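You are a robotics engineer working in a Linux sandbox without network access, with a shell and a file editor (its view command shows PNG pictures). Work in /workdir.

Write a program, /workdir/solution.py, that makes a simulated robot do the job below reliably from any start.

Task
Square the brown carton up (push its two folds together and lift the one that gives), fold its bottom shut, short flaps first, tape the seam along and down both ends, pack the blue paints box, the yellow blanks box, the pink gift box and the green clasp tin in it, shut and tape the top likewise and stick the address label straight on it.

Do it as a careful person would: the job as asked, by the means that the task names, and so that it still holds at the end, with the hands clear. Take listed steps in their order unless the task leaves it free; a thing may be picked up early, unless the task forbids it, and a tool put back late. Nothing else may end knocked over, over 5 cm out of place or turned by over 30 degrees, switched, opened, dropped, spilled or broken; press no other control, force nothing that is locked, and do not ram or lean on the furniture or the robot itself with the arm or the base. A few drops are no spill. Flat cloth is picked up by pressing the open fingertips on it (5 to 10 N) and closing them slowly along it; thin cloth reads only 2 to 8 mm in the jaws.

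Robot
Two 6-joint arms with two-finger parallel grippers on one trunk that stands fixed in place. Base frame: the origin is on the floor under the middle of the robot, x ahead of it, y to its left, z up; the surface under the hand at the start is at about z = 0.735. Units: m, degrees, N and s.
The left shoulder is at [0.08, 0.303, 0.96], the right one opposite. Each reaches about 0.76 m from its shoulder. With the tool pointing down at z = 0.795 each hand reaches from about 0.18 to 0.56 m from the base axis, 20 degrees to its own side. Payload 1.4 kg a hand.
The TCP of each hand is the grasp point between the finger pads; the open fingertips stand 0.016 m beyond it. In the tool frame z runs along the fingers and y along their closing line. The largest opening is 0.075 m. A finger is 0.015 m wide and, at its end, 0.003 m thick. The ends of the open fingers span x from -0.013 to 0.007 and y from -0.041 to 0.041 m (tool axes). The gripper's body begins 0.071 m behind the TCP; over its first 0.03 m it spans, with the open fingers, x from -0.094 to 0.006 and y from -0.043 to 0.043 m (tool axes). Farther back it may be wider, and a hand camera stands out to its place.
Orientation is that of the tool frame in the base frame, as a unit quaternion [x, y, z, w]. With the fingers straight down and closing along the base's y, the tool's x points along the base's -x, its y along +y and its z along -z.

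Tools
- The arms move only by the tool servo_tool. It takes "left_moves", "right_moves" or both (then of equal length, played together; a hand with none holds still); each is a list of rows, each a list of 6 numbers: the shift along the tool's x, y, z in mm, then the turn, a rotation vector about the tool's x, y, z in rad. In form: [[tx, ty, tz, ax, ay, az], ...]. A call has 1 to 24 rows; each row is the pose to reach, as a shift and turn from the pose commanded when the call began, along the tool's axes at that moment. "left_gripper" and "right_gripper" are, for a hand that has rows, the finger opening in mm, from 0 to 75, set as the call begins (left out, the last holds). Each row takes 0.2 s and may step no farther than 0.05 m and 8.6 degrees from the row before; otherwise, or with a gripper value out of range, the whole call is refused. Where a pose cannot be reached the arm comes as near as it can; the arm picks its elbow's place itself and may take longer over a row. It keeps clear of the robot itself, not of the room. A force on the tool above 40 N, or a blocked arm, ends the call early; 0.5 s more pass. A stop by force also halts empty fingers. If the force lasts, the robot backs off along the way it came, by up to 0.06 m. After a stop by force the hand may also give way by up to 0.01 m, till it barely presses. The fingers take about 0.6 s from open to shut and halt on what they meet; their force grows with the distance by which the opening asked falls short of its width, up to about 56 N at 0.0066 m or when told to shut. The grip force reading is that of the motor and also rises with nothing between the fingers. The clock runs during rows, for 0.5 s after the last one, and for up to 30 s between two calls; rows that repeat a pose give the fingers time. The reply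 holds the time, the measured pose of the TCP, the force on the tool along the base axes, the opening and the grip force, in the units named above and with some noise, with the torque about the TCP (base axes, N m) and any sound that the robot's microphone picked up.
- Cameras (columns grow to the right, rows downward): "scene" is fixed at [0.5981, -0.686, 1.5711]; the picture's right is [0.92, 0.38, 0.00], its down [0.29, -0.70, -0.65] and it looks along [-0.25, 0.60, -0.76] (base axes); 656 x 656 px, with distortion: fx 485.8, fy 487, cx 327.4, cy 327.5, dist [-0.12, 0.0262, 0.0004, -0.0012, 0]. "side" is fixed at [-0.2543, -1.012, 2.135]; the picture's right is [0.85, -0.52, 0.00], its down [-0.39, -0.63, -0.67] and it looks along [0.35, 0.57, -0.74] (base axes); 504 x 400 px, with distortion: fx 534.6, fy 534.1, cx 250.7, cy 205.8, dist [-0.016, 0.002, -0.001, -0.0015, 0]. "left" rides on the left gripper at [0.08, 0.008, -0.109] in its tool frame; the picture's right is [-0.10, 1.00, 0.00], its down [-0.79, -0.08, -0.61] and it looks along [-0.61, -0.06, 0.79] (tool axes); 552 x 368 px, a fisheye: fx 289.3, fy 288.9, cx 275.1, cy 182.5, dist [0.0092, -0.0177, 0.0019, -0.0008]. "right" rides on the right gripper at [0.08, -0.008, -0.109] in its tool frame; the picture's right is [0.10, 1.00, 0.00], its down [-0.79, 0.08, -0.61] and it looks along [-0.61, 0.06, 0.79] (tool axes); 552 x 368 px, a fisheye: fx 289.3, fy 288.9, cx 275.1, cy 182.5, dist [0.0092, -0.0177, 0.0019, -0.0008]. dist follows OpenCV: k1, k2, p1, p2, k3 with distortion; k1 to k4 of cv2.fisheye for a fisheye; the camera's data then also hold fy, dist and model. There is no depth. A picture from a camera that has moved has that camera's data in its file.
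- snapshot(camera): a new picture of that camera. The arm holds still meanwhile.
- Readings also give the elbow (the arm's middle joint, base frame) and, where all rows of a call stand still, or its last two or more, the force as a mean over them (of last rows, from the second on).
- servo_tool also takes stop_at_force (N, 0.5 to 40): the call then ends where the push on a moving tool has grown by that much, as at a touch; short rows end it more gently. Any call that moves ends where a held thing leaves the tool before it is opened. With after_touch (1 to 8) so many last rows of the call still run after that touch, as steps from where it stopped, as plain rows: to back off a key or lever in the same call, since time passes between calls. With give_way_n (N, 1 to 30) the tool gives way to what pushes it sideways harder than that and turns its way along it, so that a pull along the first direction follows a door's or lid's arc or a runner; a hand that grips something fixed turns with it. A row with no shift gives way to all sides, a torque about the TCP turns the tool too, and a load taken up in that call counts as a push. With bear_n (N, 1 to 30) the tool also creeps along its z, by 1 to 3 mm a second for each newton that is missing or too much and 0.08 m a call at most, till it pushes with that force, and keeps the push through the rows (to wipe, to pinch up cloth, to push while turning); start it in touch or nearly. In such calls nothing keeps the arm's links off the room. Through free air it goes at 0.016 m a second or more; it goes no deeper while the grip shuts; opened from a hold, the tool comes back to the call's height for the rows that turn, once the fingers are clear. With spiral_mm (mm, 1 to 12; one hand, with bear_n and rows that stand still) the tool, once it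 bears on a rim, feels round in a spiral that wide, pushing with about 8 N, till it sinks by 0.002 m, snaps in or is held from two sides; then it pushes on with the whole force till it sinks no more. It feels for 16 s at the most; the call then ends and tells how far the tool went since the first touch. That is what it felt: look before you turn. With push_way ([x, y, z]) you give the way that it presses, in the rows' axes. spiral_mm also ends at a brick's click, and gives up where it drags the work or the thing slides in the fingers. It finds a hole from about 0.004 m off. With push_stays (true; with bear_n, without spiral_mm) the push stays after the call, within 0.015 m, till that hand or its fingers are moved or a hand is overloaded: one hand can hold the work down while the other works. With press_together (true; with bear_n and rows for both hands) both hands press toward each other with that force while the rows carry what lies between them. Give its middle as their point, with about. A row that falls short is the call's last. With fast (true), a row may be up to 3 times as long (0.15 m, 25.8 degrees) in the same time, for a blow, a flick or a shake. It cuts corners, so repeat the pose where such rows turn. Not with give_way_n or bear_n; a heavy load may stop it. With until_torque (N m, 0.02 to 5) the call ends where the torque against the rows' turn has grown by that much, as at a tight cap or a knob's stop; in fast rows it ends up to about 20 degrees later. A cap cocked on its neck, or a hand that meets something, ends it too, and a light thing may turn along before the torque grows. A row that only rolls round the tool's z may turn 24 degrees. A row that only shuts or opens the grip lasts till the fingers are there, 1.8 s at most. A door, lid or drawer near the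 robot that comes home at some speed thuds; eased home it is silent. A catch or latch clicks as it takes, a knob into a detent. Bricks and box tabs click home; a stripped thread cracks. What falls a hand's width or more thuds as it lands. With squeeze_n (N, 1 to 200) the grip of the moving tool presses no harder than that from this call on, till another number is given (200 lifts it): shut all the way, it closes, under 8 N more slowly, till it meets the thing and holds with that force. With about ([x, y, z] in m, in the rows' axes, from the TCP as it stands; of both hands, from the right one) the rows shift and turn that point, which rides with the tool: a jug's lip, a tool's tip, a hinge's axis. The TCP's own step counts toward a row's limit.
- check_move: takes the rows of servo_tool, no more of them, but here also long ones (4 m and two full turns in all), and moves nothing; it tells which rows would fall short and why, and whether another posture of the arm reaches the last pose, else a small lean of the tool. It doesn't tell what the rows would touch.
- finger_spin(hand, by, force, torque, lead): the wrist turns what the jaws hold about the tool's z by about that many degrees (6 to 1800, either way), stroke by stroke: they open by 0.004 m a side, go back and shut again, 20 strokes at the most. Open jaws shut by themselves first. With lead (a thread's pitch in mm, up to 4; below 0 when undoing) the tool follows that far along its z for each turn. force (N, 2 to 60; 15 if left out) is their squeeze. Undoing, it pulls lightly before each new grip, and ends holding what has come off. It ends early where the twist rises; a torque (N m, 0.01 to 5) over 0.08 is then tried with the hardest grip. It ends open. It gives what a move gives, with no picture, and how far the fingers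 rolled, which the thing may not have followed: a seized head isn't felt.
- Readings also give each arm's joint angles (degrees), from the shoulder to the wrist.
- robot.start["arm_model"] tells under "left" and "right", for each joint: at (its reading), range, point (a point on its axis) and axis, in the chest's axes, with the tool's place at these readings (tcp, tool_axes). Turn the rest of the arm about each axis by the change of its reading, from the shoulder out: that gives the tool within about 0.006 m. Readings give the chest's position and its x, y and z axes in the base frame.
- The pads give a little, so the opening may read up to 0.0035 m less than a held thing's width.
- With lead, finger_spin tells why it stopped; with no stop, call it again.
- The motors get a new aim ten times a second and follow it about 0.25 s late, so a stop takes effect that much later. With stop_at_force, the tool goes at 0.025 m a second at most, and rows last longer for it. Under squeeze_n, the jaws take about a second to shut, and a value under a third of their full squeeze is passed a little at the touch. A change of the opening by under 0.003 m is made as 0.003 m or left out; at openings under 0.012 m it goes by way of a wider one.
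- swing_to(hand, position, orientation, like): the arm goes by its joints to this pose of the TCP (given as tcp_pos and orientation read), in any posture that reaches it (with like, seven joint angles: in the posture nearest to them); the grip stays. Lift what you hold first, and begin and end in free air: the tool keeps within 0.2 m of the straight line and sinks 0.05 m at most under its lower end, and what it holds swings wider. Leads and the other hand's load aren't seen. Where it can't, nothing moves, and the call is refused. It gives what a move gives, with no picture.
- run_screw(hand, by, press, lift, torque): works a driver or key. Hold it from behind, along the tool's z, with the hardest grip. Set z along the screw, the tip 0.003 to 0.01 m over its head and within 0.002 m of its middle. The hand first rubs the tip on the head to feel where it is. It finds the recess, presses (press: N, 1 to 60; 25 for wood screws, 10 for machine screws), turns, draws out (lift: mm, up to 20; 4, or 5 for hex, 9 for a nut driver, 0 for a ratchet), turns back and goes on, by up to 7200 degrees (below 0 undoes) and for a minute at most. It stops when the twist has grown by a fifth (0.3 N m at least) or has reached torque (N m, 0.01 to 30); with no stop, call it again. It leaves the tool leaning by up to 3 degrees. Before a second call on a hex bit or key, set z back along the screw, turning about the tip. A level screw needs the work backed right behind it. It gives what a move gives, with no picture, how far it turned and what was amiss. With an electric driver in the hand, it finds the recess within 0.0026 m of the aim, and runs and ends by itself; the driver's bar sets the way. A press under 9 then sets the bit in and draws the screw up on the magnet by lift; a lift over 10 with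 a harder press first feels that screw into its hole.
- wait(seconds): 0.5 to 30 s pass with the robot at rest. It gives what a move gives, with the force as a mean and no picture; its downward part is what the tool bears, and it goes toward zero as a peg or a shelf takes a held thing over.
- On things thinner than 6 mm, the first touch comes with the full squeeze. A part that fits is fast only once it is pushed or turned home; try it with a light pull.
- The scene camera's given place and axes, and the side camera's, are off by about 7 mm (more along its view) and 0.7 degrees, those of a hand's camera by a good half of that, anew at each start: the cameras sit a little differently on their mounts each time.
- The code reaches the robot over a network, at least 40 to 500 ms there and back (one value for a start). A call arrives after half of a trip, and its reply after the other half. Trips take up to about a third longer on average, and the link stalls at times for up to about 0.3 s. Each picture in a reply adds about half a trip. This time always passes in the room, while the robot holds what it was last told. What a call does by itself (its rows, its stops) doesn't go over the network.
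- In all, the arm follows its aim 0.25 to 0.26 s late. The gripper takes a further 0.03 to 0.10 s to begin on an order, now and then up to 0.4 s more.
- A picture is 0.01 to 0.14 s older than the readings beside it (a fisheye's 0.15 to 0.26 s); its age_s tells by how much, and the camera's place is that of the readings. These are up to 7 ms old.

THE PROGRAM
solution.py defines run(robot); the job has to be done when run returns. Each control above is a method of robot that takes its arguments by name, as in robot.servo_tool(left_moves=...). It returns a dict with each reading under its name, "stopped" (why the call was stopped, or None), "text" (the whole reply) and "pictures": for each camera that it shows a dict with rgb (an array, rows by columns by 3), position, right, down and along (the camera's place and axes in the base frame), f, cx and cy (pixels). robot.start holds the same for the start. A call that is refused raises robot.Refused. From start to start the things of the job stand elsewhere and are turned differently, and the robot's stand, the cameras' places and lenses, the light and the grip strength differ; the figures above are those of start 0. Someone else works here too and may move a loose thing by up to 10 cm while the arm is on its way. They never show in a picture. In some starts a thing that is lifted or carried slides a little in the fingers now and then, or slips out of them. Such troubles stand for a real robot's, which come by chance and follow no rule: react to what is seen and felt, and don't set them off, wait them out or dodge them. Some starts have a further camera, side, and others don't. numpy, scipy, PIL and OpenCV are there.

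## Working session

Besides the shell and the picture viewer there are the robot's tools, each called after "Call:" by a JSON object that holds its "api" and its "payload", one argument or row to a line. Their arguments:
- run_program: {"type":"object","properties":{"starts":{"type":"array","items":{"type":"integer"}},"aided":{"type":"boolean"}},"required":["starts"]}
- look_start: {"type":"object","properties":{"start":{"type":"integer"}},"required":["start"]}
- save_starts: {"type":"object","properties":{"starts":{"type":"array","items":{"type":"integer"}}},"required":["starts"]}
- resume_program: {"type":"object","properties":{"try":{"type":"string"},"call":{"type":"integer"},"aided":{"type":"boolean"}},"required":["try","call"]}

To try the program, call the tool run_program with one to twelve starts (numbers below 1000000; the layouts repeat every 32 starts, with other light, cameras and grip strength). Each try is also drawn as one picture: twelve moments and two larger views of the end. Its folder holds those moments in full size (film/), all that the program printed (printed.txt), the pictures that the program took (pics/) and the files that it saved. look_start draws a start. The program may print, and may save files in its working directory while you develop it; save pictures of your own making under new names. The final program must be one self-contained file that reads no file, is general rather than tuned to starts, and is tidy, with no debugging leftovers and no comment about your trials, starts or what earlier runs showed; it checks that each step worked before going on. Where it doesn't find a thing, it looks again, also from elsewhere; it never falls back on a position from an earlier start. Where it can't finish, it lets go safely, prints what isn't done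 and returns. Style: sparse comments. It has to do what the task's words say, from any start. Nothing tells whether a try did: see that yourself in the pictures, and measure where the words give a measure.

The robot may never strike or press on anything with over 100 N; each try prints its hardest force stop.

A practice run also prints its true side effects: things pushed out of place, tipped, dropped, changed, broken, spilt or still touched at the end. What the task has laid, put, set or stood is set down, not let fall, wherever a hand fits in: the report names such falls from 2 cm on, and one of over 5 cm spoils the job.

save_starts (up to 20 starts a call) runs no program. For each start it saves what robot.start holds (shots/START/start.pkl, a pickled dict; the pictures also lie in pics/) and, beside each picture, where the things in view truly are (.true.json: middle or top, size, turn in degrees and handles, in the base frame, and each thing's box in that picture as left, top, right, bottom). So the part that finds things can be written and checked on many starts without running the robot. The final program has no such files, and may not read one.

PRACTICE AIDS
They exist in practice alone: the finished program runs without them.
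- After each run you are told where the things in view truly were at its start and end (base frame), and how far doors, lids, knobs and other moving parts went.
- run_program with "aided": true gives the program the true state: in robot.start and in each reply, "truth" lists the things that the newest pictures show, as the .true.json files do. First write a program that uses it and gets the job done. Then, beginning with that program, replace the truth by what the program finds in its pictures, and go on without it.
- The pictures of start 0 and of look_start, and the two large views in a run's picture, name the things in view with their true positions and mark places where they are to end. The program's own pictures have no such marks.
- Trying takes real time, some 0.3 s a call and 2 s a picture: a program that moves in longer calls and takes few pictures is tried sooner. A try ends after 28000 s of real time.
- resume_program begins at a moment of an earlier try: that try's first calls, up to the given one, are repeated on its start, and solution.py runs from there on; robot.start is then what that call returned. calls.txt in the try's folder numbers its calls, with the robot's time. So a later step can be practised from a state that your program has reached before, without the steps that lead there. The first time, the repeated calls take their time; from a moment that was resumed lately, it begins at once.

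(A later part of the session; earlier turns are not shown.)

```bash
cd /workdir; cat dev/hands.py dev/things.py dev/harness.py
```

```text
from eyes import *

GRIP_WIDTH = {'gun': 0.022, **{tint: size[1] for tint, size in GOODS.items()}}
BY_HANDLE = [tip((-0.114, -0.0274, 0.007 + lean / 9000), down(0, lean)) for lean in (0, 15, 28)]
FOR_TAPING = frame((-0.089, -0.0274, 0.023), down(180))
ROLLER = vec(0.105, -0.0594, 0.029)
PACKING_LEANS, ANY_LEANS = (30, 25, 35), (10, 0, 20, 30, -12, 38, -25)


def holds(name, leans):
    """Tool poses in the frame of one of the goods."""
    turns = range(0, 360, 20 if name == 'green' else 180)
    return [tip((0, 0, 0.009 + abs(lean) / 7000), down(yaw, lean)) for lean in leans for yaw in turns]


class Hands(Eyes):
    """Picking things up and putting them down."""

    def attempt(self, step, *args, tries=3):
        for left in reversed(range(tries)):
            try:
                return step(*args)
            except (Failure, self.robot.Refused) as trouble:
                say('!!', step.__name__, args[:1], trouble); say(traceback.format_exc()[-500:])  #dbg
                self.withdraw()
                if not left:
                    raise Failure(str(trouble))

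    def withdraw(self):
        """Stop pushing, let go of what is only pinched and draw the hands back a little."""
        for arm in self.arms:
            if arm.held and arm.width < GRIP_WIDTH.get(arm.held, 0) - 0.012:
                self.unload(arm)
            arm.contact = arm.contact if arm.held else TIP
            try:
                self.move({arm: arm.goal}, push={arm: NONE}, rows=3, jaws=None if arm.held else {arm: max(arm.width + 0.012, 0.03)})
                if self.space.ruler()(arm.balls()) < 0.03:
                    self.move({arm: arm.within(up(arm.goal if arm.held else arm.goal @ frame((0, 0, -0.04)), 0.03))}, step=0.015)
            except Failure:
                pass

    def load(self, arm, name, hold):
        arm.held, arm.hold = name, hold
        arm.cargo = placed(inv(hold), filling([(frame(middle), half) for middle, half in BULK[name]]))
        arm.weight, heavy, contact = (4.6, (-0.017, -0.014, 0.029), ROLLER) if name == 'gun' else (0.8, (0, 0, 0.017), NONE)
        arm.heavy, arm.contact = at(inv(hold), heavy), at(inv(hold), contact)

    def unload(self, arm):
        arm.held, arm.weight, arm.cargo, arm.contact = None, 0.0, Arm.cargo, TIP

    def graspable(self, arm, name):
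        """A test of whether the hand can come down to a tool pose on this thing."""
        roomy = self.roomy(arm, GRIP_WIDTH[name] + 0.022, (name, 'flat'))
        return lambda T: roomy(T, 3, 0.004) and roomy(arm.within(up(T, 0.08)), 1, 0.015) and arm.room(up(T, 0.035)) > -1

    def take(self, arm, name, hold):
        x, width = self.seen[name], GRIP_WIDTH[name]
        self.travel({arm: arm.within(up(planar(x) @ hold, 0.08))}, {arm: width + 0.024})
        self.settle(arm)
        found = self.note_down(name, self.refit(name, [self.look(arm.name)], x, 0.025), 0.5, 0.3)
        if not found:
            self.stand_aside(vec(*x[:2], TABLE)[None], [arm])
            self.search(name)
        T = planar(self.seen[name]) @ hold
        if not found or not self.roomy(arm, width + 0.02, (name, 'flat'))(T, -1, -0.004):
            raise Failure(f'the {WORDS[name]} is not where it was')
        self.move({arm: arm.within(up(T, 0.04), 0)})
        self.settle(arm)
        self.move({arm: T}, step=0.015)
        self.grip(arm, 0, 200 if name == 'gun' else 30, rows=4)
        say(self.robot.n, 'took', name, arm.width, arm.lag)  #dbg
        if not -0.009 < arm.width - width < 0.003:
            raise Failure(f'the {WORDS[name]} is not held well')
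        self.load(arm, name, inv(planar(self.seen[name])) @ arm.pose)
        self.move({arm: [up(T, 0.02), arm.within(up(T, 0.075))]}, step=0.02)
        del self.space[name]

    def put(self, arm, x):
        name, T = arm.held, planar(x) @ arm.hold
        self.travel({arm: arm.within(up(T, 0.07))})
        self.move({arm: up(T, 0.02)}, step=0.02)
        self.settle(arm)
        for height in (0.008, 0.002, -0.004, -0.009, -0.014):
            self.move({arm: up(T, height)})
            if arm.pose[2, 3] - arm.goal[2, 3] > 0.004:
                break
        self.unload(arm)
        self.move({arm: up(arm.goal, arm.pose[2, 3] - arm.goal[2, 3])})
        self.grip(arm, GRIP_WIDTH[name] + 0.024, rows=3)
        self.seen[name], self.space[name] = vec(*x), bulk_of(name, x)
        self.move({arm: [arm.within(up(T, 0.035), 0), arm.within(up(T, 0.08))]})
        self.note_down(name, self.refit(name, [self.look(arm.name)], x, 0.025), 0.5, 0.3)

    def on_table(self, name, x):
        """Whether all of a thing would be on the table there."""
        P = filling(bulk_of(name, x))
        return P[:, 0].min() > self.near + 0.03 and P[:, 1].min() > self.right + 0.03

    def packer(self, name):
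        return self.R if name == 'green' else self.L

    def packing_hold(self, name, x, test=None):
        arm = self.packer(name)
        test = test or self.graspable(arm, name)
        usable = [hold for hold in holds(name, PACKING_LEANS) if test(planar(x) @ hold)]
        return max(usable, key=lambda hold: min(arm.room(planar(x) @ hold), 15) - abs(hold[2, 2] + 0.866) * 150, default=None)

    def staging(self, name, reserved):
        """A hold and a place to which one of the goods can be moved so that it is out of the way and easy to pack."""
        arm, x, others = self.packer(name), self.seen[name], self.space.boxes((name,))
        test = self.graspable(arm, name)
        usable = [hold for hold in holds(name, ANY_LEANS) if test(planar(x) @ hold)]
        spots = []
        for p in grid(np.arange(self.near + 0.05, 0.66, 0.03), arm.side * np.arange(0.1, 0.66, 0.03)).reshape(-1, 3) if usable else ():
            facing = heading(p - (0.06, 0.3 * arm.side, 0))
            for yaw in x[2] + wrap(facing + vec(0, 30, -30, 60, -60) - x[2], 180) if name != 'green' else x[2:]:
                spot = vec(p[0], p[1], yaw)
                gap = min(clearance(others, filling(bulk_of(name, spot))), clearance(bulk_of(name, spot), reserved) + 0.015)
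                if gap > 0.022 and self.on_table(name, spot):
                    spots.append((np.hypot(*(spot - x)[:2]) + abs(wrap(yaw - facing, 180)) / 600 - 4 * min(gap, 0.05), spot))
        best = None, None
        for _, spot in sorted(spots, key=lambda s: s[0])[:60]:
            hold = next((hold for hold in usable if test(planar(spot) @ hold)), None)
            if hold is not None and self.packing_hold(name, spot, test) is not None:
                return hold, spot
            if hold is not None and best[0] is None:
                best = hold, spot
        return best

    def slide(self, name, reserved):
        """Slide one of the goods that cannot be grasped where it stands under a fingertip to where it can."""
        arm, x = self.packer(name), self.seen[name]
        roomy, test, others = self.roomy(arm, 0, (name,)), self.graspable(arm, name), self.space.boxes((name,))
        inward, options = unit(vec(0.06 - x[0], 0.3 * arm.side - x[1], 0)), []
        for aside, far in itertools.product((0, 25, -25, 55, -55, 90, -90), (0.05, 0.09)):
            shift = rz(aside) @ inward * far
            gap = min(clearance(others, filling(bulk_of(name, x + s * shift))) for s in (0.5, 1))
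            gain = min(gap, 0.015) * 3000 + 30 * any(test(planar(x + shift) @ hold) for hold in holds(name, ANY_LEANS))
            for lean, roll, inset in itertools.product((20, 35, 50, 65, 75), (0, 90, -90), (0, 0.012)):
                T = tip(vec(x[0], x[1], TABLE + GOODS[name][2]) + inset * inward, down(heading(-inward), lean, roll))
                if self.on_table(name, x + shift) and all(roomy(shifted(T, d), 0, 0.004) for d in (NONE, shift)):
                    options.append((gain + min(arm.room(T), 6) * 5 - lean / 4 + 100 * shift @ inward - 500 * inset, T, shift))
        if not options:
            raise Failure(f'the {WORDS[name]} is out of reach')
        _, T, shift = max(options, key=lambda option: option[0])
        say('slide', name, shift, arm.angles(T))  #dbg
        self.travel({arm: arm.within(shifted(T, 0.03 * inward + 0.05 * UP), 1)}, {arm: 0})
        self.move({arm: [arm.within(up(T, 0.02), -1), T]}, step=0.012)
        self.bear({arm: -3.5 * UP})
        self.move({arm: shifted(T, shift)}, step=0.012, push={arm: unit(shift) - 3.5 * UP})
        self.bear({arm: NONE})
        self.move({arm: arm.within(up(arm.goal, 0.05))})
        self.seen[name], self.space[name] = x + shift, bulk_of(name, x + shift)
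        self.stand_aside(vec(*x[:2], TABLE)[None], [arm])
        self.search(name)

    def restage(self, name, reserved):
        arm = self.packer(name)
        hold, spot = (arm.hold, self.spot) if arm.held else self.staging(name, reserved)
        if hold is None:
            return False
        self.spot = spot
        if not arm.held:
            self.take(arm, name, hold)
        self.put(arm, spot)
        return True
from see import *

HALF_LONG, HALF_SHORT, HALF_HIGH, FLAP, CARD = 0.11, 0.075, 0.052, 0.076, 0.0035
GOODS = {'blue': (0.095, 0.045, 0.038), 'yellow': (0.085, 0.05, 0.034), 'pink': (0.07, 0.05, 0.028), 'green': (0.047, 0.047, 0.034)}
LABEL_HIGH = 0.075
OPEN, SHUT = (0, 0, 0, 0), (90, 90, 90, 90)


def flat_faces():
    """The carton lying flat: the fold that gives at -y, the bottom flaps at -x."""
    def face(x0, x1, y0, y1):
        return 'card', [(x, y, np.interp(y, (0.035, 0.185), (0.0128, 0.007))) for x, y in oblong(x0, x1, y0, y1)]

    faces = [face(-0.051, 0.051, -0.185, 0.035), face(-0.047, 0.047, 0.035, 0.185)]
    for s in (-1, 1):
        faces += [face(s * 0.051, s * 0.127, -0.182, 0.032), face(s * 0.047, s * 0.123, 0.038, 0.182)]
    return faces


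def carton_faces(shear, upper, lower):
    """Walls and flaps about the walls' middle; the flaps' angles count inward and are those at +x, -x, +y and -y."""
    across, faces = rz(-shear)[:, 1] * HALF_SHORT, []
    ends = ((1, -1), (1, 1)), ((-1, 1), (-1, -1)), ((1, 1), (-1, 1)), ((-1, -1), (1, -1))
    for pair, high, above, below in zip(ends, (0.047, 0.047, 0.051, 0.051), upper, lower):
        a, b = (vec(i * HALF_LONG, 0, 0) + j * across for i, j in pair)
        along = unit(b - a)
        out = vec(along[1], -along[0], 0)
        a, b = a + (out - along) * CARD / 2, b + (out + along) * CARD / 2
        faces.append([a - high * UP, b - high * UP, b + high * UP, a + high * UP])
        for way, angle in ((UP, np.radians(above)), (-UP, np.radians(below))):
            p, q = a + 0.004 * along + high * way, b - 0.004 * along + high * way
            flap = (FLAP + CARD / 2 * np.sin(angle)) * (np.cos(angle) * way - np.sin(angle) * out)
            faces.append([p, q, q + flap, p + flap])
    return np.array(faces)


def carton_shape(pose, lower):
    """The carton by x, y, yaw, shear and the angles of its upper flaps; pose gives its frame from them."""
    return Shape([('card', face) for face in carton_faces(0, OPEN, lower)], lambda x: at(pose(x), carton_faces(x[3], x[4:], lower)))


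def carton_bulk(B, upper, lower):
    boxes = [(B, (0.112, 0.077, 0.053))]
    for k, face in enumerate(at(B, carton_faces(0, upper, lower))):
        if k % 3:
            along, out = face[1] - face[0], face[3] - face[0]
            R = np.column_stack([unit(along), unit(out), unit(np.cross(along, out))])
            boxes.append((frame(face.mean(0), R), (np.linalg.norm(along) / 2, FLAP / 2, CARD / 2)))
    return boxes


def tube(x):
    """The frame of the carton that lies where the flat one lay and has been raised to a shear."""
    middle = rx(-x[3]) @ vec(0, 0, HALF_SHORT) + (0, HALF_SHORT, CARD / 2)
    return planar(x) @ frame(middle, np.array([(0, 0, 1), (1, 0, 0), (0, 1, 0)]))


def goods_faces(tint):
    long, wide, high = GOODS[tint]
    return prism(tint, circle(0, 0, long / 2) if long == wide else oblong(-long / 2, long / 2, -wide / 2, wide / 2), 0, high)


SHAPES = {tint: Shape(goods_faces(tint)) for tint in GOODS}
SHAPES['flat'] = Shape(flat_faces())
SHAPES['gun'] = Shape(prism('red', oblong(-0.189, -0.06, -0.0374, -0.0174), 0.016, 0.043) + prism('roll', circle(0, 0, 0.0535), 0.006, 0.054)
                      + [('red', [(*p, 0.0545) for p in circle(0, 0, 0.036)])])
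SHAPES['label'] = Shape([('white', [(*p, LABEL_HIGH) for p in oblong(-0.057, 0.057, -0.038, 0.038)])]
                        + prism('dark', oblong(-0.024, 0.084, -0.059, 0.059), 0, 0.0726))

# The room that each thing takes, as boxes (middle, half sizes) in its own frame.
BULK = {tint: [((0, 0, size[2] / 2), np.divide(size, 2))] for tint, size in GOODS.items()}
BULK['flat'] = [((0, 0, 0.006), (0.127, 0.185, 0.007))]
BULK['gun'] = [((-0.124, -0.027, 0.023), (0.066, 0.012, 0.022)), ((0, 0, 0.029), (0.05, 0.05, 0.029)),
               ((0.078, -0.025, 0.029), (0.04, 0.046, 0.029))]
BULK['label'] = [((0.03, 0, 0.038), (0.056, 0.06, 0.038)), ((0, 0, 0.07), (0.057, 0.038, 0.007))]


def bulk_of(name, x):
    return [(planar(x) @ frame(middle), half) for middle, half in BULK[name]]
import pickle, os, sys, time, traceback
import numpy as np
np.set_printoptions(precision=3,suppress=True,linewidth=200)
_log=None
def say(*a):
    global _log
    if _log is None: _log=open('log.txt','w')
    print(*a,file=_log,flush=True)
class Spy:
    """Counts calls, logs replies and keeps the newest truth."""
    def __init__(s,robot,n=0):
        s._r=robot; s.start=robot.start; s.Refused=robot.Refused; s.n=n; s.truth={}; s.log=[]; s._take(robot.start)
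    def _take(s,r):
        for t in r.get('truth') or []: s.truth[t['name']]=dict(t,n=s.n)
    def __getattr__(s,name):
        if name.startswith('__'): raise AttributeError(name)
        f=getattr(s._r,name)
        def g(**k):
            r=f(**k); s.n+=1; s._take(r); s.last=r
            extra=[l for l in r['text'].split('\n') if not l.startswith(('clock','left_','right_','chest','left joints','right joints','stops so far','stopped in row'))]
            if name!='snapshot' and (extra or r.get('stopped')): say('  [%d]'%s.n,name,r.get('stopped'),extra)
            return r
        return g
    def saw(s,c,pic):
        import cv2
        os.makedirs('snaps',exist_ok=True); p=s.last['pictures'][c]
        pickle.dump(({k:v for k,v in p.items() if k!='rgb'},pic.T,pic.blind.astype(np.float32),pic.cast,s.last.get('truth')),open(f'snaps/{s.n:04d}_{c}.pkl','wb')); cv2.imwrite(f'snaps/{s.n:04d}_{c}.png',p['rgb'][:,:,::-1])
    def judge(s,name,fit):
        import vt
        x=vt.true_x(s.truth,name); d=None if x is None else np.r_[(fit.x-x)[:2]*1000,vt.wrap((fit.x-x)[2],vt.SIGNS[name][3] or 1e-9)].round(1)
        say(s.n,'saw',name,fit.x,'%.2f/%d'%(fit.support,fit.count),'err',d)
    def peek(s):
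        if not getattr(s,'peeking',0): return ''
        s.snapshot(camera='scene'); return s.carton()
    def judge_carton(s,pic,shape,fit):
        import vt,cv2
        im=vt.show(pic,shape,fit.x); os.makedirs('fits',exist_ok=True)
        cv2.imwrite(f'fits/{s.n:04d}.jpg',vt.crop(im,pic,shape.corners(fit.x).reshape(-1,3).mean(0),130))
        say(s.n,'carton',fit.x[:2],fit.x[2:].round(0),'%.2f/%d shown %.2f'%(fit.support,fit.count,fit.shown),'|',s.carton())
    def __getstate__(s): return {}
    def __setstate__(s,d): pass
    def carton(s):
        o=[]
        for k,t in s.truth.items():
            if 'carton' in k and t['n']>=s.n-2:
                k=k.replace('brown carton','').strip()
                if 'now' in t: abs(t['now'])>2.5 and o.append(''.join(w[0] for w in k.split())+('k' if k.startswith('back') else '')+'=%g'%t['now'])
                elif not k: o.append('C%s y%g t%g'%(t['centre'],t['yaw'],t['tilt']))
                else: pass
        return ' '.join(sorted(o))
def keep(g,tag=''):
    os.makedirs('ck',exist_ok=True); pickle.dump(g,open(f'ck/{g.robot.n}.pkl','wb')); say(f'== checkpoint {g.robot.n} {tag}')
def again(robot,run,n):
    g=pickle.load(open(f'/workdir/runs/{run}/ck/{n}.pkl','rb')); g.robot=Spy(robot,n)
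    import rig
    if not hasattr(g,'space'): g.space=rig.Space()
    if type(robot).__name__=='Dry': robot.adopt(g,run,n)
    return g
def guarded(f):
    def run(robot):
        t=time.time(); trace()
        try: f(robot)
        except Exception: say(traceback.format_exc()); print('EXC',traceback.format_exc()[-600 if type(robot).__name__=='Dry' else -90:])
        say('real time',round(time.time()-t))
    return run

def trace():
    import rig
    plain=rig.Rig.send; f=open('trace.txt','w')
    def send(g,orders,jaws=None,**k):
        n=g.robot.n; aims={a:a.aim.copy() for a in orders}; plain(g,orders,jaws,**k); ok=1
        who=[x.name for x in traceback.extract_stack()[-6:-1] if x.name not in('run','<module>','<genexpr>','<lambda>')]
        for a in orders: print(n+1,g.robot.n,'/'.join(who[-3:]),a.name[0],len(orders[a]),'ok' if ok else 'STOP','q',aims[a].round(0),'dq',(a.link(a.motor,a.way)-aims[a]).round(1),'push',a.push.round(1),'P',a.pressing.round(1),'F',a.force,'w',a.width,file=f,flush=True)
        return ok
    rig.Rig.send=send
```

```bash
cd /workdir; cat dev/job.py dev/ex.py
```

```text
from ex import *
O,UP=vec(0,0,0),vec(0,0,1)
REVERSED=frame((-0.052,-0.021,-0.006),down(180))
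def note(g,t,*arms):
    say(g.robot.n,t,*['%s miss %s P %s'%(a.name[0],((at(a.pose,a.contact)-at(a.goal,a.contact))*1000).round(0),a.pressing.round(1)) for a in arms])
def seebox(g,s=115):
    snap(g); t=g.robot.truth; a=t['brown carton']
    c=min((vec(*a['centre'])+rz(a['yaw'])@vec(0,k,0) for k in (.075,-.075)),key=lambda c:np.hypot(c[0]-.43,c[1]))
    return frame(c,rz(s+wrap(a['yaw']-s,180)))
def tape_pass(g,B,reach,release):
    L,R=g.arms; X=B[:3,0]; s=heading(X); g.grasp=REVERSED
    def go(x,z,b,F=O,**k): g.move({R:gun_at(at(B,(x,0,z+.053)),s,b)@g.grasp},push={R:F},**k)
    def ro(t): say(g.robot.n,t,'roller',(at(inv(B),at(R.pose,R.contact))*1000-(0,0,53)).round(0),'P',(R.pressing@B[:3,:3]).round(1))
    go(-.15,.04,115); snap(g,q=1); snap(g,'left',q=1)
    g.grasp=inv(true_gun(g,R.pose@inv(g.grasp)))@R.pose; load(R,g.grasp); say('grasp',(g.grasp[:3,3]*1000).round(0),apart(g.grasp,REVERSED))
    b=112; where=lambda:at(inv(B),at(R.pose,R.contact))-(0,0,.053)
    go(-.15,-.046,b); g.settle(R); ro('near')
    go(-.124,-.046,b,X*1.5,step=.012); go(-.124,-.046,b,X*4,rows=2); ro('wall')
    go(-.124,-.010,b,X*4+UP*.5,step=.007); ro('up')
    for z in (.008,.016,.024,.032):
        go(-.122,z,b,X*3.5+UP*.5,step=.005); ro('edge')
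        if where()[0]>-.114: break
    else: say('EDGE not found')
    go(-.09,.012,b,X-UP*2,step=.008); ro('over')
    go(-.08,.012,b,X-UP*5,step=.005); ro('top')
    if where()[2]<.002: raise Failure('fell')
    go(-.02,.012,100,X*.5-UP*5,step=.009); ro('top')
    if release:
        g.move({L:L.goal},rows=3,push={L:O}); g.move({L:L.within(shifted(L.goal,X*.09+UP*.04))}); g.travel({L:frame((.36,.45,.98),down(20,15))})
        go(.055,.012,90,X*.5-UP*5,step=.009); ro('top')
    x=.055 if release else -.02
    go(x,.012,115,-UP*3); go(x,.012,126,-UP*3); ro('tilt')
    go(x-.02,.09,110); ro('off')
def clasp_pose(B,axis,arm,half,z,toe,lean):
    """closed fingertips on the wall whose outward normal has this heading"""
    n=rz(axis)@vec(1,0,0); fwd=axis-90*arm.side+15*(arm.side<0)
    return tip(B[:3,3]+n*half+UP*z,turn(np.cross(UP,n),toe)@down(fwd,lean))
def quarter(g,B,to,z=.03,look=True):
    """turn the carton clockwise by two fingertips"""
    L,R=g.arms; s=heading(B[:3,0]); k=int(np.round((s-95)/90)); a0=s-90*k; half=(.1118,.0768)[k%2]
    def poses(B,a,gap,z): return {arm:arm.within(clasp_pose(B,a+90-90*arm.side,arm,half+gap+.003,z,18,35)) for arm in g.arms}
    def squeeze(a,F): return {arm:-arm.side*F*(rz(a)@vec(1,0,0)) for arm in g.arms}
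    g.travel(poses(B,a0,.03,z+.07),left_gripper=0,right_gripper=0); g.move(poses(B,a0,.02,z)); g.move(poses(B,a0,0,z),step=.008,push=squeeze(a0,1)); g.move(poses(B,a0,0,z),rows=2,push=squeeze(a0,5)); note(g,'clasp',L,R)
    by=wrap(heading(to[:3,0])-s); n=int(abs(by)/30+.99)
    for i in range(n):
        way=[poses(blend(B,to,u),a0+by*u,0,z) for u in (i+np.arange(1,5)/4)/n]
        g.move({arm:[w[arm] for w in way] for arm in g.arms},push=squeeze(a0+by*(i+1)/n,5),swing=9); note(g,'turn',L,R)
        if look: snap(g)
    g.move(poses(to,a0+by,0,z),rows=2,push=squeeze(0,0)); g.move(poses(to,a0+by,.02,z)); g.move(poses(to,a0+by,.03,z+.07))

def lower(g,arm,T,weight):
    """come down onto the table in short steps"""
    g.move({arm:up(T,.02)},step=.02); g.settle(arm)
    for h in (.008,.002,-.003,-.008,-.013):
        g.move({arm:up(T,h)}); note(g,'lower',arm)
        if arm.pose[2,3]-arm.goal[2,3]>.004: break
def lay_gun(g,G,hold):
    R=g.R; lower(g,R,G@hold,4.6); load(R,None); g.move({R:up(R.goal,R.pose[2,3]-R.goal[2,3])}); note(g,'laid',R); say(((R.pose-G@hold)[:3,3]*1000).round(0))
    g.grip(R,55,rows=2); g.move({R:up(R.goal,.09)})
def clasp(n,phi,toe,spin=0):
    d=turn(n,phi)@-UP; z=-n*np.sin(np.radians(toe))+np.cos(np.radians(toe))*d; y=-np.cross(n,d)
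    return np.column_stack([np.cross(y,z),y,z])@rz(spin)
def pivots(g,P,s,gap=0):
    n=rz(s)@vec(1,0,0)
    return {k:tip(P+k.side*n*(.1148+gap),clasp(k.side*n,-30*k.side,40,-120*k.side)) for k in g.arms}
def roll(g,P0,s,high,P1,s1):
    """hang the carton between two fingertips, let it swing round, set it down"""
    L,R=g.arms; sq=lambda s,f:{k:-k.side*(rz(s)@vec(1,0,0))*f for k in g.arms}
    g.travel(pivots(g,P0,s,.022),left_gripper=0,right_gripper=0); g.settle(L,R)
    g.move(pivots(g,P0,s),step=.008,push=sq(s,1)); g.move(pivots(g,P0,s),rows=2,push=sq(s,6)); note(g,'clasp',L,R)
    top=vec(*P1[:2],TABLE+high)
    g.move(pivots(g,top-UP*.03,98),step=.012,push=sq(98,6)); g.move(pivots(g,top,98),step=.008); g.move(pivots(g,top,s1),rows=8,push=sq(s1,6)); snap(g)
    g.move(pivots(g,P1,s1),step=.009); note(g,'down',L,R); snap(g)
    g.move(pivots(g,P1,s1),rows=2,push=sq(s1,0)); g.move(pivots(g,P1,s1,.022)); snap(g)
def flip(g,B,W):
    s=heading(B[:3,0]); g.space['carton']=carton_boxes(B,SHUT); V=frame(W[:3,3],rz(98))
    roll(g,at(B,(0,.05,-.006)),s,.205,at(V,(0,0,.128)),98); g.space['carton']=[(V@frame((0,.03,.077)),(.112,.09,.077))]
    roll(g,at(V,(0,.027,.075)),98,.14,at(W,(0,0,.083)),heading(W[:3,0])); g.space['carton']=carton_boxes(W@frame((0,0,.052)),low=SHUT)
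def carton_boxes(B,up=(0,0,0,0),low=(0,0,0,0)):
    """B: middle of the walls; flap angles inward for +x, -x, +y, -y"""
    o=[(B,(.112,.077,.053))]
    for (yaw,r,wd,h),a,b in zip(((0,.11,.072,.047),(180,.11,.072,.047),(90,.075,.107,.051),(-90,.075,.107,.051)),up,low):
        W=B@frame(R=rz(yaw))@frame((r,0,0))
        o+=[(W@frame((0,0,h),ry(-a))@frame((0,0,.038)),(.002,wd,.038)),(W@frame((0,0,-h),ry(b))@frame((0,0,-.038)),(.002,wd,.038))]
    return o
SHUT=(90,)*4
GUN_BALLS=np.array([(x,-.02,0,.021) for x in (-.135,-.1,-.065,-.03)]+[(.038+.032*np.cos(a),.006+.032*np.sin(a),0,.032) for a in np.arange(6)*np.pi/3]+[(.1,-.035,0,.028)]+[(.14,-.045,z,.016) for z in (-.018,0,.018)])
def gun_boxes(G): return [(G@frame((-.085,-.02,0)),(.07,.013,.019)),(G@frame((.038,.006,0)),(.053,.053,.029)),(G@frame((.115,-.04,0)),(.04,.023,.029))]
def true_space(g):
    T=start_truth(10)
    for k in ('blue paints box','yellow blanks box','pink gift box','green clasp tin'):
        t=T[k]; g.space[k]=[(frame(t['centre'],rz(t['yaw'])),vec(*t['size'])/2)]
    t=T['address label']; g.space['feeder']=[(frame((*t['centre'][:2],.773),rz(t['yaw'])),(.07,.09,.04))]
from dbg import truth as start_truth
_load=load
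def load(arm,hold):
    _load(arm,hold); arm.cargo=np.zeros((0,4)) if hold is None else placed(inv(hold),GUN_BALLS)
import ex; ex.load=load

SIZES={'blue paints box':(.095,.045,.038),'yellow blanks box':(.085,.05,.034),'pink gift box':(.07,.05,.028),'green clasp tin':(.047,.047,.034)}
upright=seebox
def pack(g,name,B,xs,y,lean,tilt,off=0):
    size=vec(*SIZES[name]); arm=g.R if 'tin' in name else g.L; t=start_truth(10)[name]; c=vec(*t['centre']); h=size[2]
    yaws=[heading(c-(.06,-.3,0))] if 'tin' in name else [t['yaw'],t['yaw']+180]
    deep=h/2-.008-.01*abs(np.sin(np.radians(lean))); T=max((tip(c-rz(a)@vec(off,0,deep),down(a,lean)) for a in yaws),key=arm.room); del g.space[name]
    g.travel({arm:arm.within(up(T,.06))},**{arm.name+'_gripper':min(75,size[1]*1000+24)}); g.move({arm:up(T,.03)}); g.settle(arm); g.move({arm:T},step=.015)
    w=g.grip(arm,0,25,rows=6); held=inv(arm.pose)@frame(c,rz(heading(-T[:3,0]))); say(name,'width',w)
    arm.cargo=placed(held,np.array([(x,0,0,.03) for x in np.linspace(-1,1,3)*(size[0]/2-.02)])); arm.weight,arm.heavy=.8,held[:3,3]
    g.move({arm:arm.within(up(T,.07))}); note(g,'lifted',arm)
    F=frame((*B[:2,3],TABLE),B[:3,:3]); z=.0085+h/2-deep+.025*abs(np.sin(np.radians(tilt)))
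    P=lambda x,y,z,k=1:F@tip((x,y,z),rx(tilt*k)@down(180*(arm is g.L),lean))
    top,mid=arm.within(P(xs[0],0,.215+h/2,0),6),arm.within(P(xs[0],y*.6,.15,.6),4)
    assert g.travel({arm:top}); g.settle(arm); snap(g); way=[mid,arm.within(P(xs[1],y,.11),2)]
    g.move({arm:way},step=.015); g.settle(arm); note(g,'in',arm); g.move({arm:P(xs[1],y,z+.01)},step=.012); note(g,'down',arm); snap(g)
    g.move({arm:[P(xs[2],y,z+.006),P(xs[2],y,z)]},step=.006); note(g,'set',arm); arm.weight=0; arm.cargo=Arm.cargo
    g.grip(arm,w*1000+11,rows=2); g.move({arm:[P(xs[1],y,z+.03),way[1],mid,top]},step=.02); snap(g); tr(g,name)
    if g.robot.truth.get(name): say('   in box',(at(inv(F),g.robot.truth[name]['centre'])*1000).round(0))
def full(g):
    """the carton's true 6-dof frame from the wall middles; z towards the top flaps"""
    t=g.robot.truth; M={'':(0,.075,0),' back wall':(0,-.075,0),' left wall':(-.11,0,0),' right wall':(.11,0,0)}
    a=t['brown carton']; P=[(M[k],t['brown carton'+k]['centre']) for k in M if t.get('brown carton'+k,{}).get('n',-9)==g.robot.n]
    if a['n']!=g.robot.n: return None
    X=rz(a['yaw'])@vec(1,0,0); R0=np.column_stack([X,np.cross(UP,X),UP])
    return a,P

def shut_short(g,B,limit):
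    L,R=g.arms; HS={L:hinge(B,'+x'),R:hinge(B,'-x')}
    def short(a,gap=.003,r=None):
        o={}
        for k in g.arms:
            b=min(a,limit) if k is R else a
            o[k]=on_flap(HS[k],b,r or np.interp(b,(45,120,150),(.06,.05,.058)),.025,np.interp(b,(130,150,172),(25,8,-10)),5*(k is R),k.side,gap)
        return o
    P=short(0,.025); g.travel({k:k.within(up(P[k],.03)) for k in g.arms},left_gripper=0,right_gripper=0); g.move({k:k.within(P[k]) for k in g.arms}); g.settle(L,R)
    for aa,F in (((0,15,30,45),2),((60,75,90),2.5),((105,120,135),3),((150,),4.5),((172,),4.5)):
        Q=[short(a) for a in aa]; a=aa[-1]
        g.move({k:[k.within(q[k],0) for q in Q] for k in g.arms},step=.01,push={L:-F*normal(HS[L],a),R:-F*normal(HS[R],min(a,limit))*(1+.3*(a>limit))}); note(g,a,L,R); snap(g)
    g.move(short(110,r=.05),step=.015,push={L:O,R:O}); g.move({a:a.within(T) for a,T in short(80,.085,.03).items()}); snap(g)
def shut_long(g,look):
    L,R=g.arms; B=look(g); H={R:hinge(B,'+y'),L:hinge(B,'-y')}; Y=B[:3,1]; g.space['carton']=carton_boxes(B,(70,70,0,0))
    def near(a,gap=.002,r=.06): return tip(arc(H[R],a,r,.012,gap),H[R][:3,:3]@down(180,np.interp(a,(0,90),(70,45))))
    def far(a,tw,w=0,gap=0,r=.05,lean=55): return tip(arc(H[L],a,r,.068,gap),B[:3,:3]@rx(-tw)@down(180,lean),(-.003,w/2,.016))
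    press=lambda z:B@tip((-.065,.02,z),down(0,45))
    g.travel({L:up(far(0,0),.06),R:press(.11)},left_gripper=50,right_gripper=0); g.settle(L,R)
    g.move({L:far(0,0),R:press(.042)},step=.012,push={R:-UP*2}); g.move({L:L.goal},rows=3,left_gripper=0); note(g,'pinch',L,R); snap(g)
    g.move({L:[far(b,b+3) for b in range(10,51,10)]+[far(38,38)]},step=.008,swing=5,push={L:-UP*3}); note(g,'twist',L,R); snap(g)
    g.move({R:press(.075)@frame((0,0,-.07))},push={R:O}); g.space['carton']=carton_boxes(B,(90,90,0,38))
    why(g,{R:near(0,.025)},right=.07); g.travel({R:near(0,.025)},right_gripper=70); snap(g); g.move({R:near(0)},step=.008)
    for F in (4,6,8,10):
        g.move({R:near(18),L:L.goal},rows=2,push={R:-Y*F-UP,L:Y*F-UP*2}); note(g,F,L,R); snap(g)
        if ((L.pose-L.goal)[:3,3]-(R.pose-R.goal)[:3,3])@Y>.003: break
    for a in (40,65,90):
        f=-normal(H[R],a)*3; g.move({R:near(a,r=.055),L:L.goal},step=.008,push={R:f,L:-Y*(f@Y)-UP}); note(g,a,L,R); snap(g)
    g.move({R:R.goal,L:L.goal},rows=2,push={R:-UP*12,L:O}); L.contact=vec(-.003,.025,.016)
    g.move({L:far(35,0,.05,.002,.057)},swing=5,left_gripper=50); B=look(g); H[L]=hinge(B,'-y')
    for a,F in ((55,4),(72,6.5),(90,8.5)):
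        g.move({L:far(a,0,.05,.002,.06)},step=.008,push={L:-normal(H[L],a)*F}); note(g,a,L,R); snap(g)
    L.contact=TIP; B=look(g); hold=lambda lean:tip(at(B,(.07,0,.053)),B[:3,:3]@down(180,lean))
    g.move({L:hold(55)},rows=3,push={L:-UP*12}); g.move({R:R.goal,L:hold(50)},rows=3,push={L:-UP*16,R:O})
    g.move({R:shifted(R.goal,(-.02,-.10,.06))}); g.move({L:hold(30)},rows=3,push={L:-UP*16}); note(g,'hold',L); snap(g); g.space['carton']=carton_boxes(B,SHUT,SHUT)
def why(g,goals,**w):
    for a,T in goals.items():
        o=[k for k in g.arms if k is not a][0]; sh=a.shape(w.get(a.name))
        for t,q in (('from',a.aim),('to',a.angles(T))):
            b=sh(q); say(a.name,t,q.round(0),'room',round(a.room(T)),'space %.3f other %.3f'%(g.space.ruler()(b),ball_gap(b,o.shape()(o.aim))))
HOME={'left':frame((.33,.33,.98),down(0,10)),'right':frame((.33,-.28,.98),down(0,10))}
def gun_now(g):
    t=g.robot.truth.get('red tape gun',dict(centre=(.526,-.398,.764),yaw=-83)); return frame(t['centre'],rz(t['yaw']))
def fetch(g,G):
    R=g.R; g.travel({R:up(G@REVERSED,.07)},right_gripper=55); g.space.pop('gun',None); g.move({R:G@REVERSED},step=.02); w=g.grip(R,0,rows=4); load(R,REVERSED); g.move({R:up(G@REVERSED,.07)},step=.02); say('gun',w)
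def park(g,G):
    R=g.R; g.travel({R:up(G@g.grasp,.07)}); lay_gun(g,G,frame((g.grasp[0,3],-.021,-.006),down(180))); g.space['gun']=gun_boxes(G)
def label(g,A,B):
    """A: the label, x from its free end to the far one"""
    L,R=g.arms; s=heading(B[:3,0]); d=.046
    grab=lambda a,p:A@tip((-d,0,0),down(0,90-p,-90))@frame((0,0,-a))
    g.travel({L:grab(.06,25)},left_gripper=26); g.move({L:grab(.025,25)},step=.015); g.settle(L); snap(g,'left',q=1); g.move({L:grab(0,25)},step=.008); note(g,'label',L)
    say('w',g.grip(L,0,rows=6)); snap(g,q=1); snap(g,'left',q=1); keep(g)
    g.move({L:up(grab(0,25),.02)},step=.006); g.move({L:up(grab(.02,25),.07)},step=.012); note(g,'peeled',L); snap(g,q=1); snap(g,'left',q=1); tr(g,'address label')
    lay=lambda h,p=25,x=0:B@tip((d+x,-.028,.053+h),down(180,90-p,-90))
    g.travel({L:lay(.08)}); g.settle(L); snap(g,q=1); snap(g,'left',q=1); tr(g,'address label'); keep(g)
    for h in (.04,.02,.006):
        g.move({L:lay(h)},step=.008); note(g,h,L); snap(g,q=1); tr(g,'address label')
    snap(g,'left',q=1); keep(g)
    press=lambda x,h:B@tip((x,-.028,.053+h),down(0,35))
    g.travel({R:press(-.04,.04)},right_gripper=36); g.move({R:press(-.04,0)},step=.01); g.move({R:press(-.04,0)},rows=2,push={R:-UP*6}); g.move({R:press(0,0)},step=.01); snap(g,q=1); tr(g,'address label')
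    g.move({L:L.goal},rows=3,left_gripper=8); g.move({L:lay(.006,25,.05)},step=.008); note(g,'out',L,R); snap(g,q=1); snap(g,'left',q=1); g.move({L:L.within(lay(.06,25,.09))}); tr(g,'address label')
    g.move({R:press(.05,0)},step=.01); g.move({R:press(.05,.05)},push={R:O}); g.travel({k:HOME[k.name] for k in g.arms}); snap(g,q=1); tr(g,'address label')
from rig import *; from harness import *
def fresh(robot,s=10):
    g=Rig(Spy(robot)); cal=pickle.load(open('/workdir/dev/cal.pkl','rb'))
    for a in g.arms: a.error=cal[s,a.name]; a.aim=a.link(a.motor,a.way)
    return g
def rep(g,t,*arms):
    for a in arms: say(g.robot.n,t,a.name[0],'miss',((a.pose-a.goal)[:3,3]*1000).round(0),'dq',(a.link(a.motor,a.way)-a.aim).round(1),'F',a.force,'P',a.pressing.round(1),'w',a.width)
def snap(g,c='scene',t='',q=False):
    g.call('snapshot',camera=c)
    if not q: say(g.robot.n,t,g.robot.carton())
ROLLER=vec(0.14,-0.05,0)
def gun_at(P,s,beta):
    sv=rz(s)@vec(1,0,0); b=np.radians(beta); X=-(np.cos(b)*sv+np.sin(b)*vec(0,0,1)); Z=-np.cross(sv,(0,0,1)); R=np.column_stack([X,np.cross(Z,X),Z])
    return frame(vec(*P)-R@ROLLER,R)
def aimcam(arm,eye,target,best=True):
    side=arm.side; M=frame((0.08,0.008*side,-0.109),Rot.from_matrix(np.column_stack([(-.1*side,1,0),(-.79,-.08*side,-.61),(-.61,-.06*side,.79)])).as_matrix())
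    z=unit(vec(*target)-vec(*eye)); x=unit(np.cross(z,(0.001,0,1))); c=[frame(eye,np.column_stack([x,np.cross(z,x),z])@rz(r))@inv(M) for r in range(-180,180,15)]
    return c
def tr(g,n):
    t=g.robot.truth.get(n); say(g.robot.n,n,{k:v for k,v in t.items() if k not in('name','box')} if t else None)
def look_from(g,arm,target,dirs,dist,off=(0,-22)):
    """best reachable tool pose whose camera looks at target from one of dirs"""
    side=arm.side; M=frame((0.08,0.008*side,-0.109),Rot.from_matrix(np.column_stack([(-.1*side,1,0),(-.79,-.08*side,-.61),(-.61,-.06*side,.79)])).as_matrix())
    best=None
    for d in dirs:
        z=-unit(d); x=unit(np.cross(z,(0.01,0.02,1))); eye=vec(*target)-z*dist
        for r in range(-180,180,10):
            T=frame(eye,np.column_stack([x,np.cross(z,x),z])@rz(r)@rx(off[1]))@inv(M)
            low=min(at(T,p)[2] for p in ((0,0,.016),(-.094,.05,-.07),(-.094,-.05,-.07),(.1,0,-.1)))
            sc=min(arm.room(T),15)+min(0,low-0.83)*1000-np.abs(arm.angles(T)-arm.aim).max()*.02
            if best is None or sc>best[0]: best=(sc,T)
    return best
def mount(side): return frame((0.08,0.008*side,-0.109),Rot.from_matrix(np.column_stack([(-.1*side,1,0),(-.79,-.08*side,-.61),(-.61,-.06*side,.79)])).as_matrix())
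def handview(g,arm):
    r=g.call('snapshot',camera=arm.name); v=View(r['pictures'][arm.name],arm.name)
    v.T=arm.pose@inv(arm.read)@v.T@twist(arm.error[19:25]*MM_DEG); pickle.dump(v,open(f'snaps/{g.robot.n:04d}_view.pkl','wb')); return v
up=lambda T,h:shifted(T,(0,0,h))
ROLLER=vec(0.142,-0.05,0)
GN=frame((-0.08,-0.021,-0.006),down(0)); GV=frame((-0.04,-0.021,-0.006),down(180))
def load(arm,hold):
    if hold is None: arm.weight=0; arm.contact=vec(0,0,0.016)
    else: arm.weight=4.6; arm.heavy=at(inv(hold),(0.02,-0.005,0)); arm.contact=at(inv(hold),ROLLER)
def take_gun(g,G,hold):
    R=g.R; g.travel({R:up(G@hold,.09)},right_gripper=55); g.move({R:G@hold},step=.02); w=g.grip(R,0,rows=3); load(R,hold); g.move({R:up(G@hold,.07)},step=.02); return w
def lay_gun(g,G,hold):
    R=g.R; g.move({R:up(G@hold,.003)},step=.015); load(R,None); g.move({R:G@hold},rows=2); g.grip(R,55,rows=2); g.move({R:up(G@hold,.09)})
def cpose(g):
    t=g.robot.truth['brown carton']; return frame((*t['centre'][:2],TABLE),rz(t['yaw']+90))
def tilt(g):
    t=g.robot.truth; o=[]
    for n in ('brown carton','brown carton inside','brown carton back wall'):
        if n in t and t[n]['n']==g.robot.n: o.append({k:v for k,v in t[n].items() if k in('centre','top','yaw','tilt','axis','foot_top_z')})
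    say('   ',o)
def box_at(x,y,s,z=0.127): return frame((x,y,TABLE+z),rz(s))
def hinge(B,k):
    yaw,r,h={'+x':(0,.11,.047),'-x':(180,.11,.047),'+y':(90,.075,.051),'-y':(-90,.075,.051)}[k]
    return B@frame((0,0,0),rz(yaw))@frame((r,0,h))
def on_flap(H,a,r,side,lean,fwd,back,gap=.004):
    """closed fingertips on a flap at angle a; back=+-1: hinge y direction that the camera looks from"""
    d=vec(-np.sin(np.radians(a)),0,np.cos(np.radians(a))); n=vec(d[2],0,-d[0])
    R=ry(lean)@down(-90*back,fwd)
    return H@tip(r*d+gap*n+vec(0,side*back,0),R)
def tbox(g):
    t=g.robot.truth; a,b=t['brown carton'],t['brown carton back wall']
    c=(vec(*a['centre'])+vec(*b['centre']))/2; return frame(c,rz(wrap(a['yaw']-90,180)+90))
def normal(H,a): return H[:3,:3]@vec(np.cos(np.radians(a)),0,np.sin(np.radians(a)))
def arc(H,a,r,side=0,gap=.002):
    s,c=np.sin(np.radians(a)),np.cos(np.radians(a)); return at(H,(-r*s+gap*c,side,r*c+gap*s))
def flap_angle(H,arm):
    p=at(inv(H),at(arm.pose,arm.contact)); return np.degrees(np.arctan2(-p[0],p[2])),np.hypot(p[0],p[2])
def fold_pair(g,H,pose,F,target,step=15,look=False):
    F={k:F for k in H}; a=10
    for _ in range(24):
        g.move({k:pose(k,a) for k in H},step=.008,rows=2,push={k:-normal(H[k],a-4)*F[k] for k in H})
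        got={k:flap_angle(H[k],k) for k in H}; say(g.robot.n,round(a),[(round(F[k],1),round(got[k][0]),round(got[k][1]*1000),k.pressing.round(0)) for k in H])
        if look: snap(g)
        for k in H: F[k]=float(np.clip(F[k]+np.clip((a-got[k][0])*.14,-1.5,1.5),2,12))
        mean=np.mean([v[0] for v in got.values()])
        if a>=target and mean>target-8: return True
        a=min(target,max(a,min(a,mean+3)+step))
    return False
def true_gun(g,G):
    if g.robot.truth.get('red tape gun',{}).get('n',-9)<g.robot.n-2: return G
    t=g.robot.truth['red tape gun']; c=vec(*t['centre']); d=unit(vec(*t['handles'][0])-c); m=G[:3,:3]@unit(vec(-.093,-.018,0))
    w=np.cross(m,d); return frame(c,Rot.from_rotvec(w).as_matrix()@G[:3,:3])
```

Call:
{"api": "resume_program", "payload": {
  "try": "059_start58",
  "call": 157,
  "aided": true
}}

```text
start 58: the program ran to its end; ended at 262 s after 33 calls; force stops 2, the hardest at 40 N; side effects: none; picture: runs/060_start58/film.png
truly, at the start (base frame, m): blue paints box middle [0.368, 0.474, 0.754], turned -3.0 degrees; brown carton inside top [0.384, 0.145, 0.813], turned -100.0 degrees; yellow blanks box middle [0.394, 0.348, 0.752], turned 116.0 degrees; pink gift box middle [0.612, 0.247, 0.749], turned -141.0 degrees; green clasp tin middle [0.389, -0.404, 0.752], turned 13.0 degrees; address label middle [0.556, 0.392, 0.81], turned -94.0 degrees; brown carton back bottom flap middle [0.314, 0.005, 0.746], turned to 0.0 degrees (shut 90.0, open 0.0); brown carton left bottom flap middle [0.351, 0.187, 0.743], turned to 0.0 degrees (shut 90.0, open 0.0); brown carton front bottom flap middle [0.341, 0.153, 0.737], turned to 0.0 degrees (shut 90.0, open 0.0); brown carton back wall middle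 [0.402, -0.01, 0.746], turned to 178.0 degrees (shut 90.0, open 0.0); brown carton right wall middle [0.396, -0.045, 0.739], turned to 2.0 degrees (shut 90.0, open 0.0); brown carton left wall middle [0.434, 0.172, 0.743], turned to 2.0 degrees (shut 90.0, open 0.0); brown carton back top flap middle [0.489, -0.026, 0.746], turned to 0.0 degrees (shut 90.0, open 0.0); brown carton right top flap middle [0.479, -0.059, 0.739], turned to -0.0 degrees (shut 90.0, open 0.0); brown carton left top flap middle [0.518, 0.157, 0.743], turned to 0.0 degrees (shut 90.0, open 0.0); brown carton front top flap middle [0.516, 0.122, 0.737], turned to 0.0 degrees (shut 90.0, open 0.0)
truly, at the end (base frame, m): blue paints box middle [0.368, 0.474, 0.754], turned -3.0 degrees; brown carton inside top [0.393, 0.062, 0.813], turned -89.0 degrees; yellow blanks box middle [0.394, 0.348, 0.752], turned 116.0 degrees; pink gift box middle [0.496, 0.516, 0.749], turned -153.0 degrees; green clasp tin middle [0.438, -0.395, 0.752], turned 13.0 degrees; address label middle [0.556, 0.392, 0.81], turned -94.0 degrees; brown carton right wall middle [0.441, -0.122, 0.739], turned to 2.0 degrees (shut 90.0, open 0.0); brown carton left wall middle [0.437, 0.098, 0.743], turned to 2.0 degrees (shut 90.0, open 0.0); brown carton right top flap middle [0.526, -0.121, 0.739], turned to -0.0 degrees (shut 90.0, open 0.0); brown carton left top flap middle [0.522, 0.099, 0.743], turned to 0.0 degrees (shut 90.0, open 0.0); brown carton back wall middle [0.44, -0.087, 0.746], turned to 178.0 degrees (shut 90.0, open 0.0); brown carton right bottom flap middle [0.356, -0.124, 0.739], turned to 0.0 degrees (shut 90.0, open 0.0); brown carton left bottom flap middle [0.352, 0.097, 0.743], turned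 to 0.0 degrees (shut 90.0, open 0.0); brown carton back top flap middle [0.529, -0.086, 0.746], turned to 0.0 degrees (shut 90.0, open 0.0); brown carton back bottom flap middle [0.351, -0.089, 0.746], turned to 0.0 degrees (shut 90.0, open 0.0); brown carton front top flap middle [0.527, 0.064, 0.737], turned to 0.1 degrees (shut 90.0, open 0.0)
truly, parts that move: brown carton back bottom flap turns from 90 (shut) to 0 (open) degrees: 0 at the start, 0 to 0 on the way, 0 at the end; brown carton left bottom flap turns from 90 (shut) to 0 (open) degrees: 0 at the start, 0 to 0 on the way, 0 at the end; brown carton front bottom flap turns from 90 (shut) to 0 (open) degrees: 0 at the start, 0 to 0.1 on the way, 0.1 at the end; brown carton back wall turns from 90 (shut) to 0 (open) degrees: 178 at the start, 178 to 178 on the way, 178 at the end; brown carton right wall turns from 90 (shut) to 0 (open) degrees: 2 at the start, 2 to 2 on the way, 2 at the end; brown carton left wall turns from 90 (shut) to 0 (open) degrees: 2 at the start, 2 to 2 on the way, 2 at the end; brown carton back top flap turns from 90 (shut) to 0 (open) degrees: 0 at the start, 0 to 0 on the way, 0 at the end; brown carton right top flap turns from 90 (shut) to 0 (open) degrees: -0 at the start, -0 to -0 on the way, -0 at the end
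```

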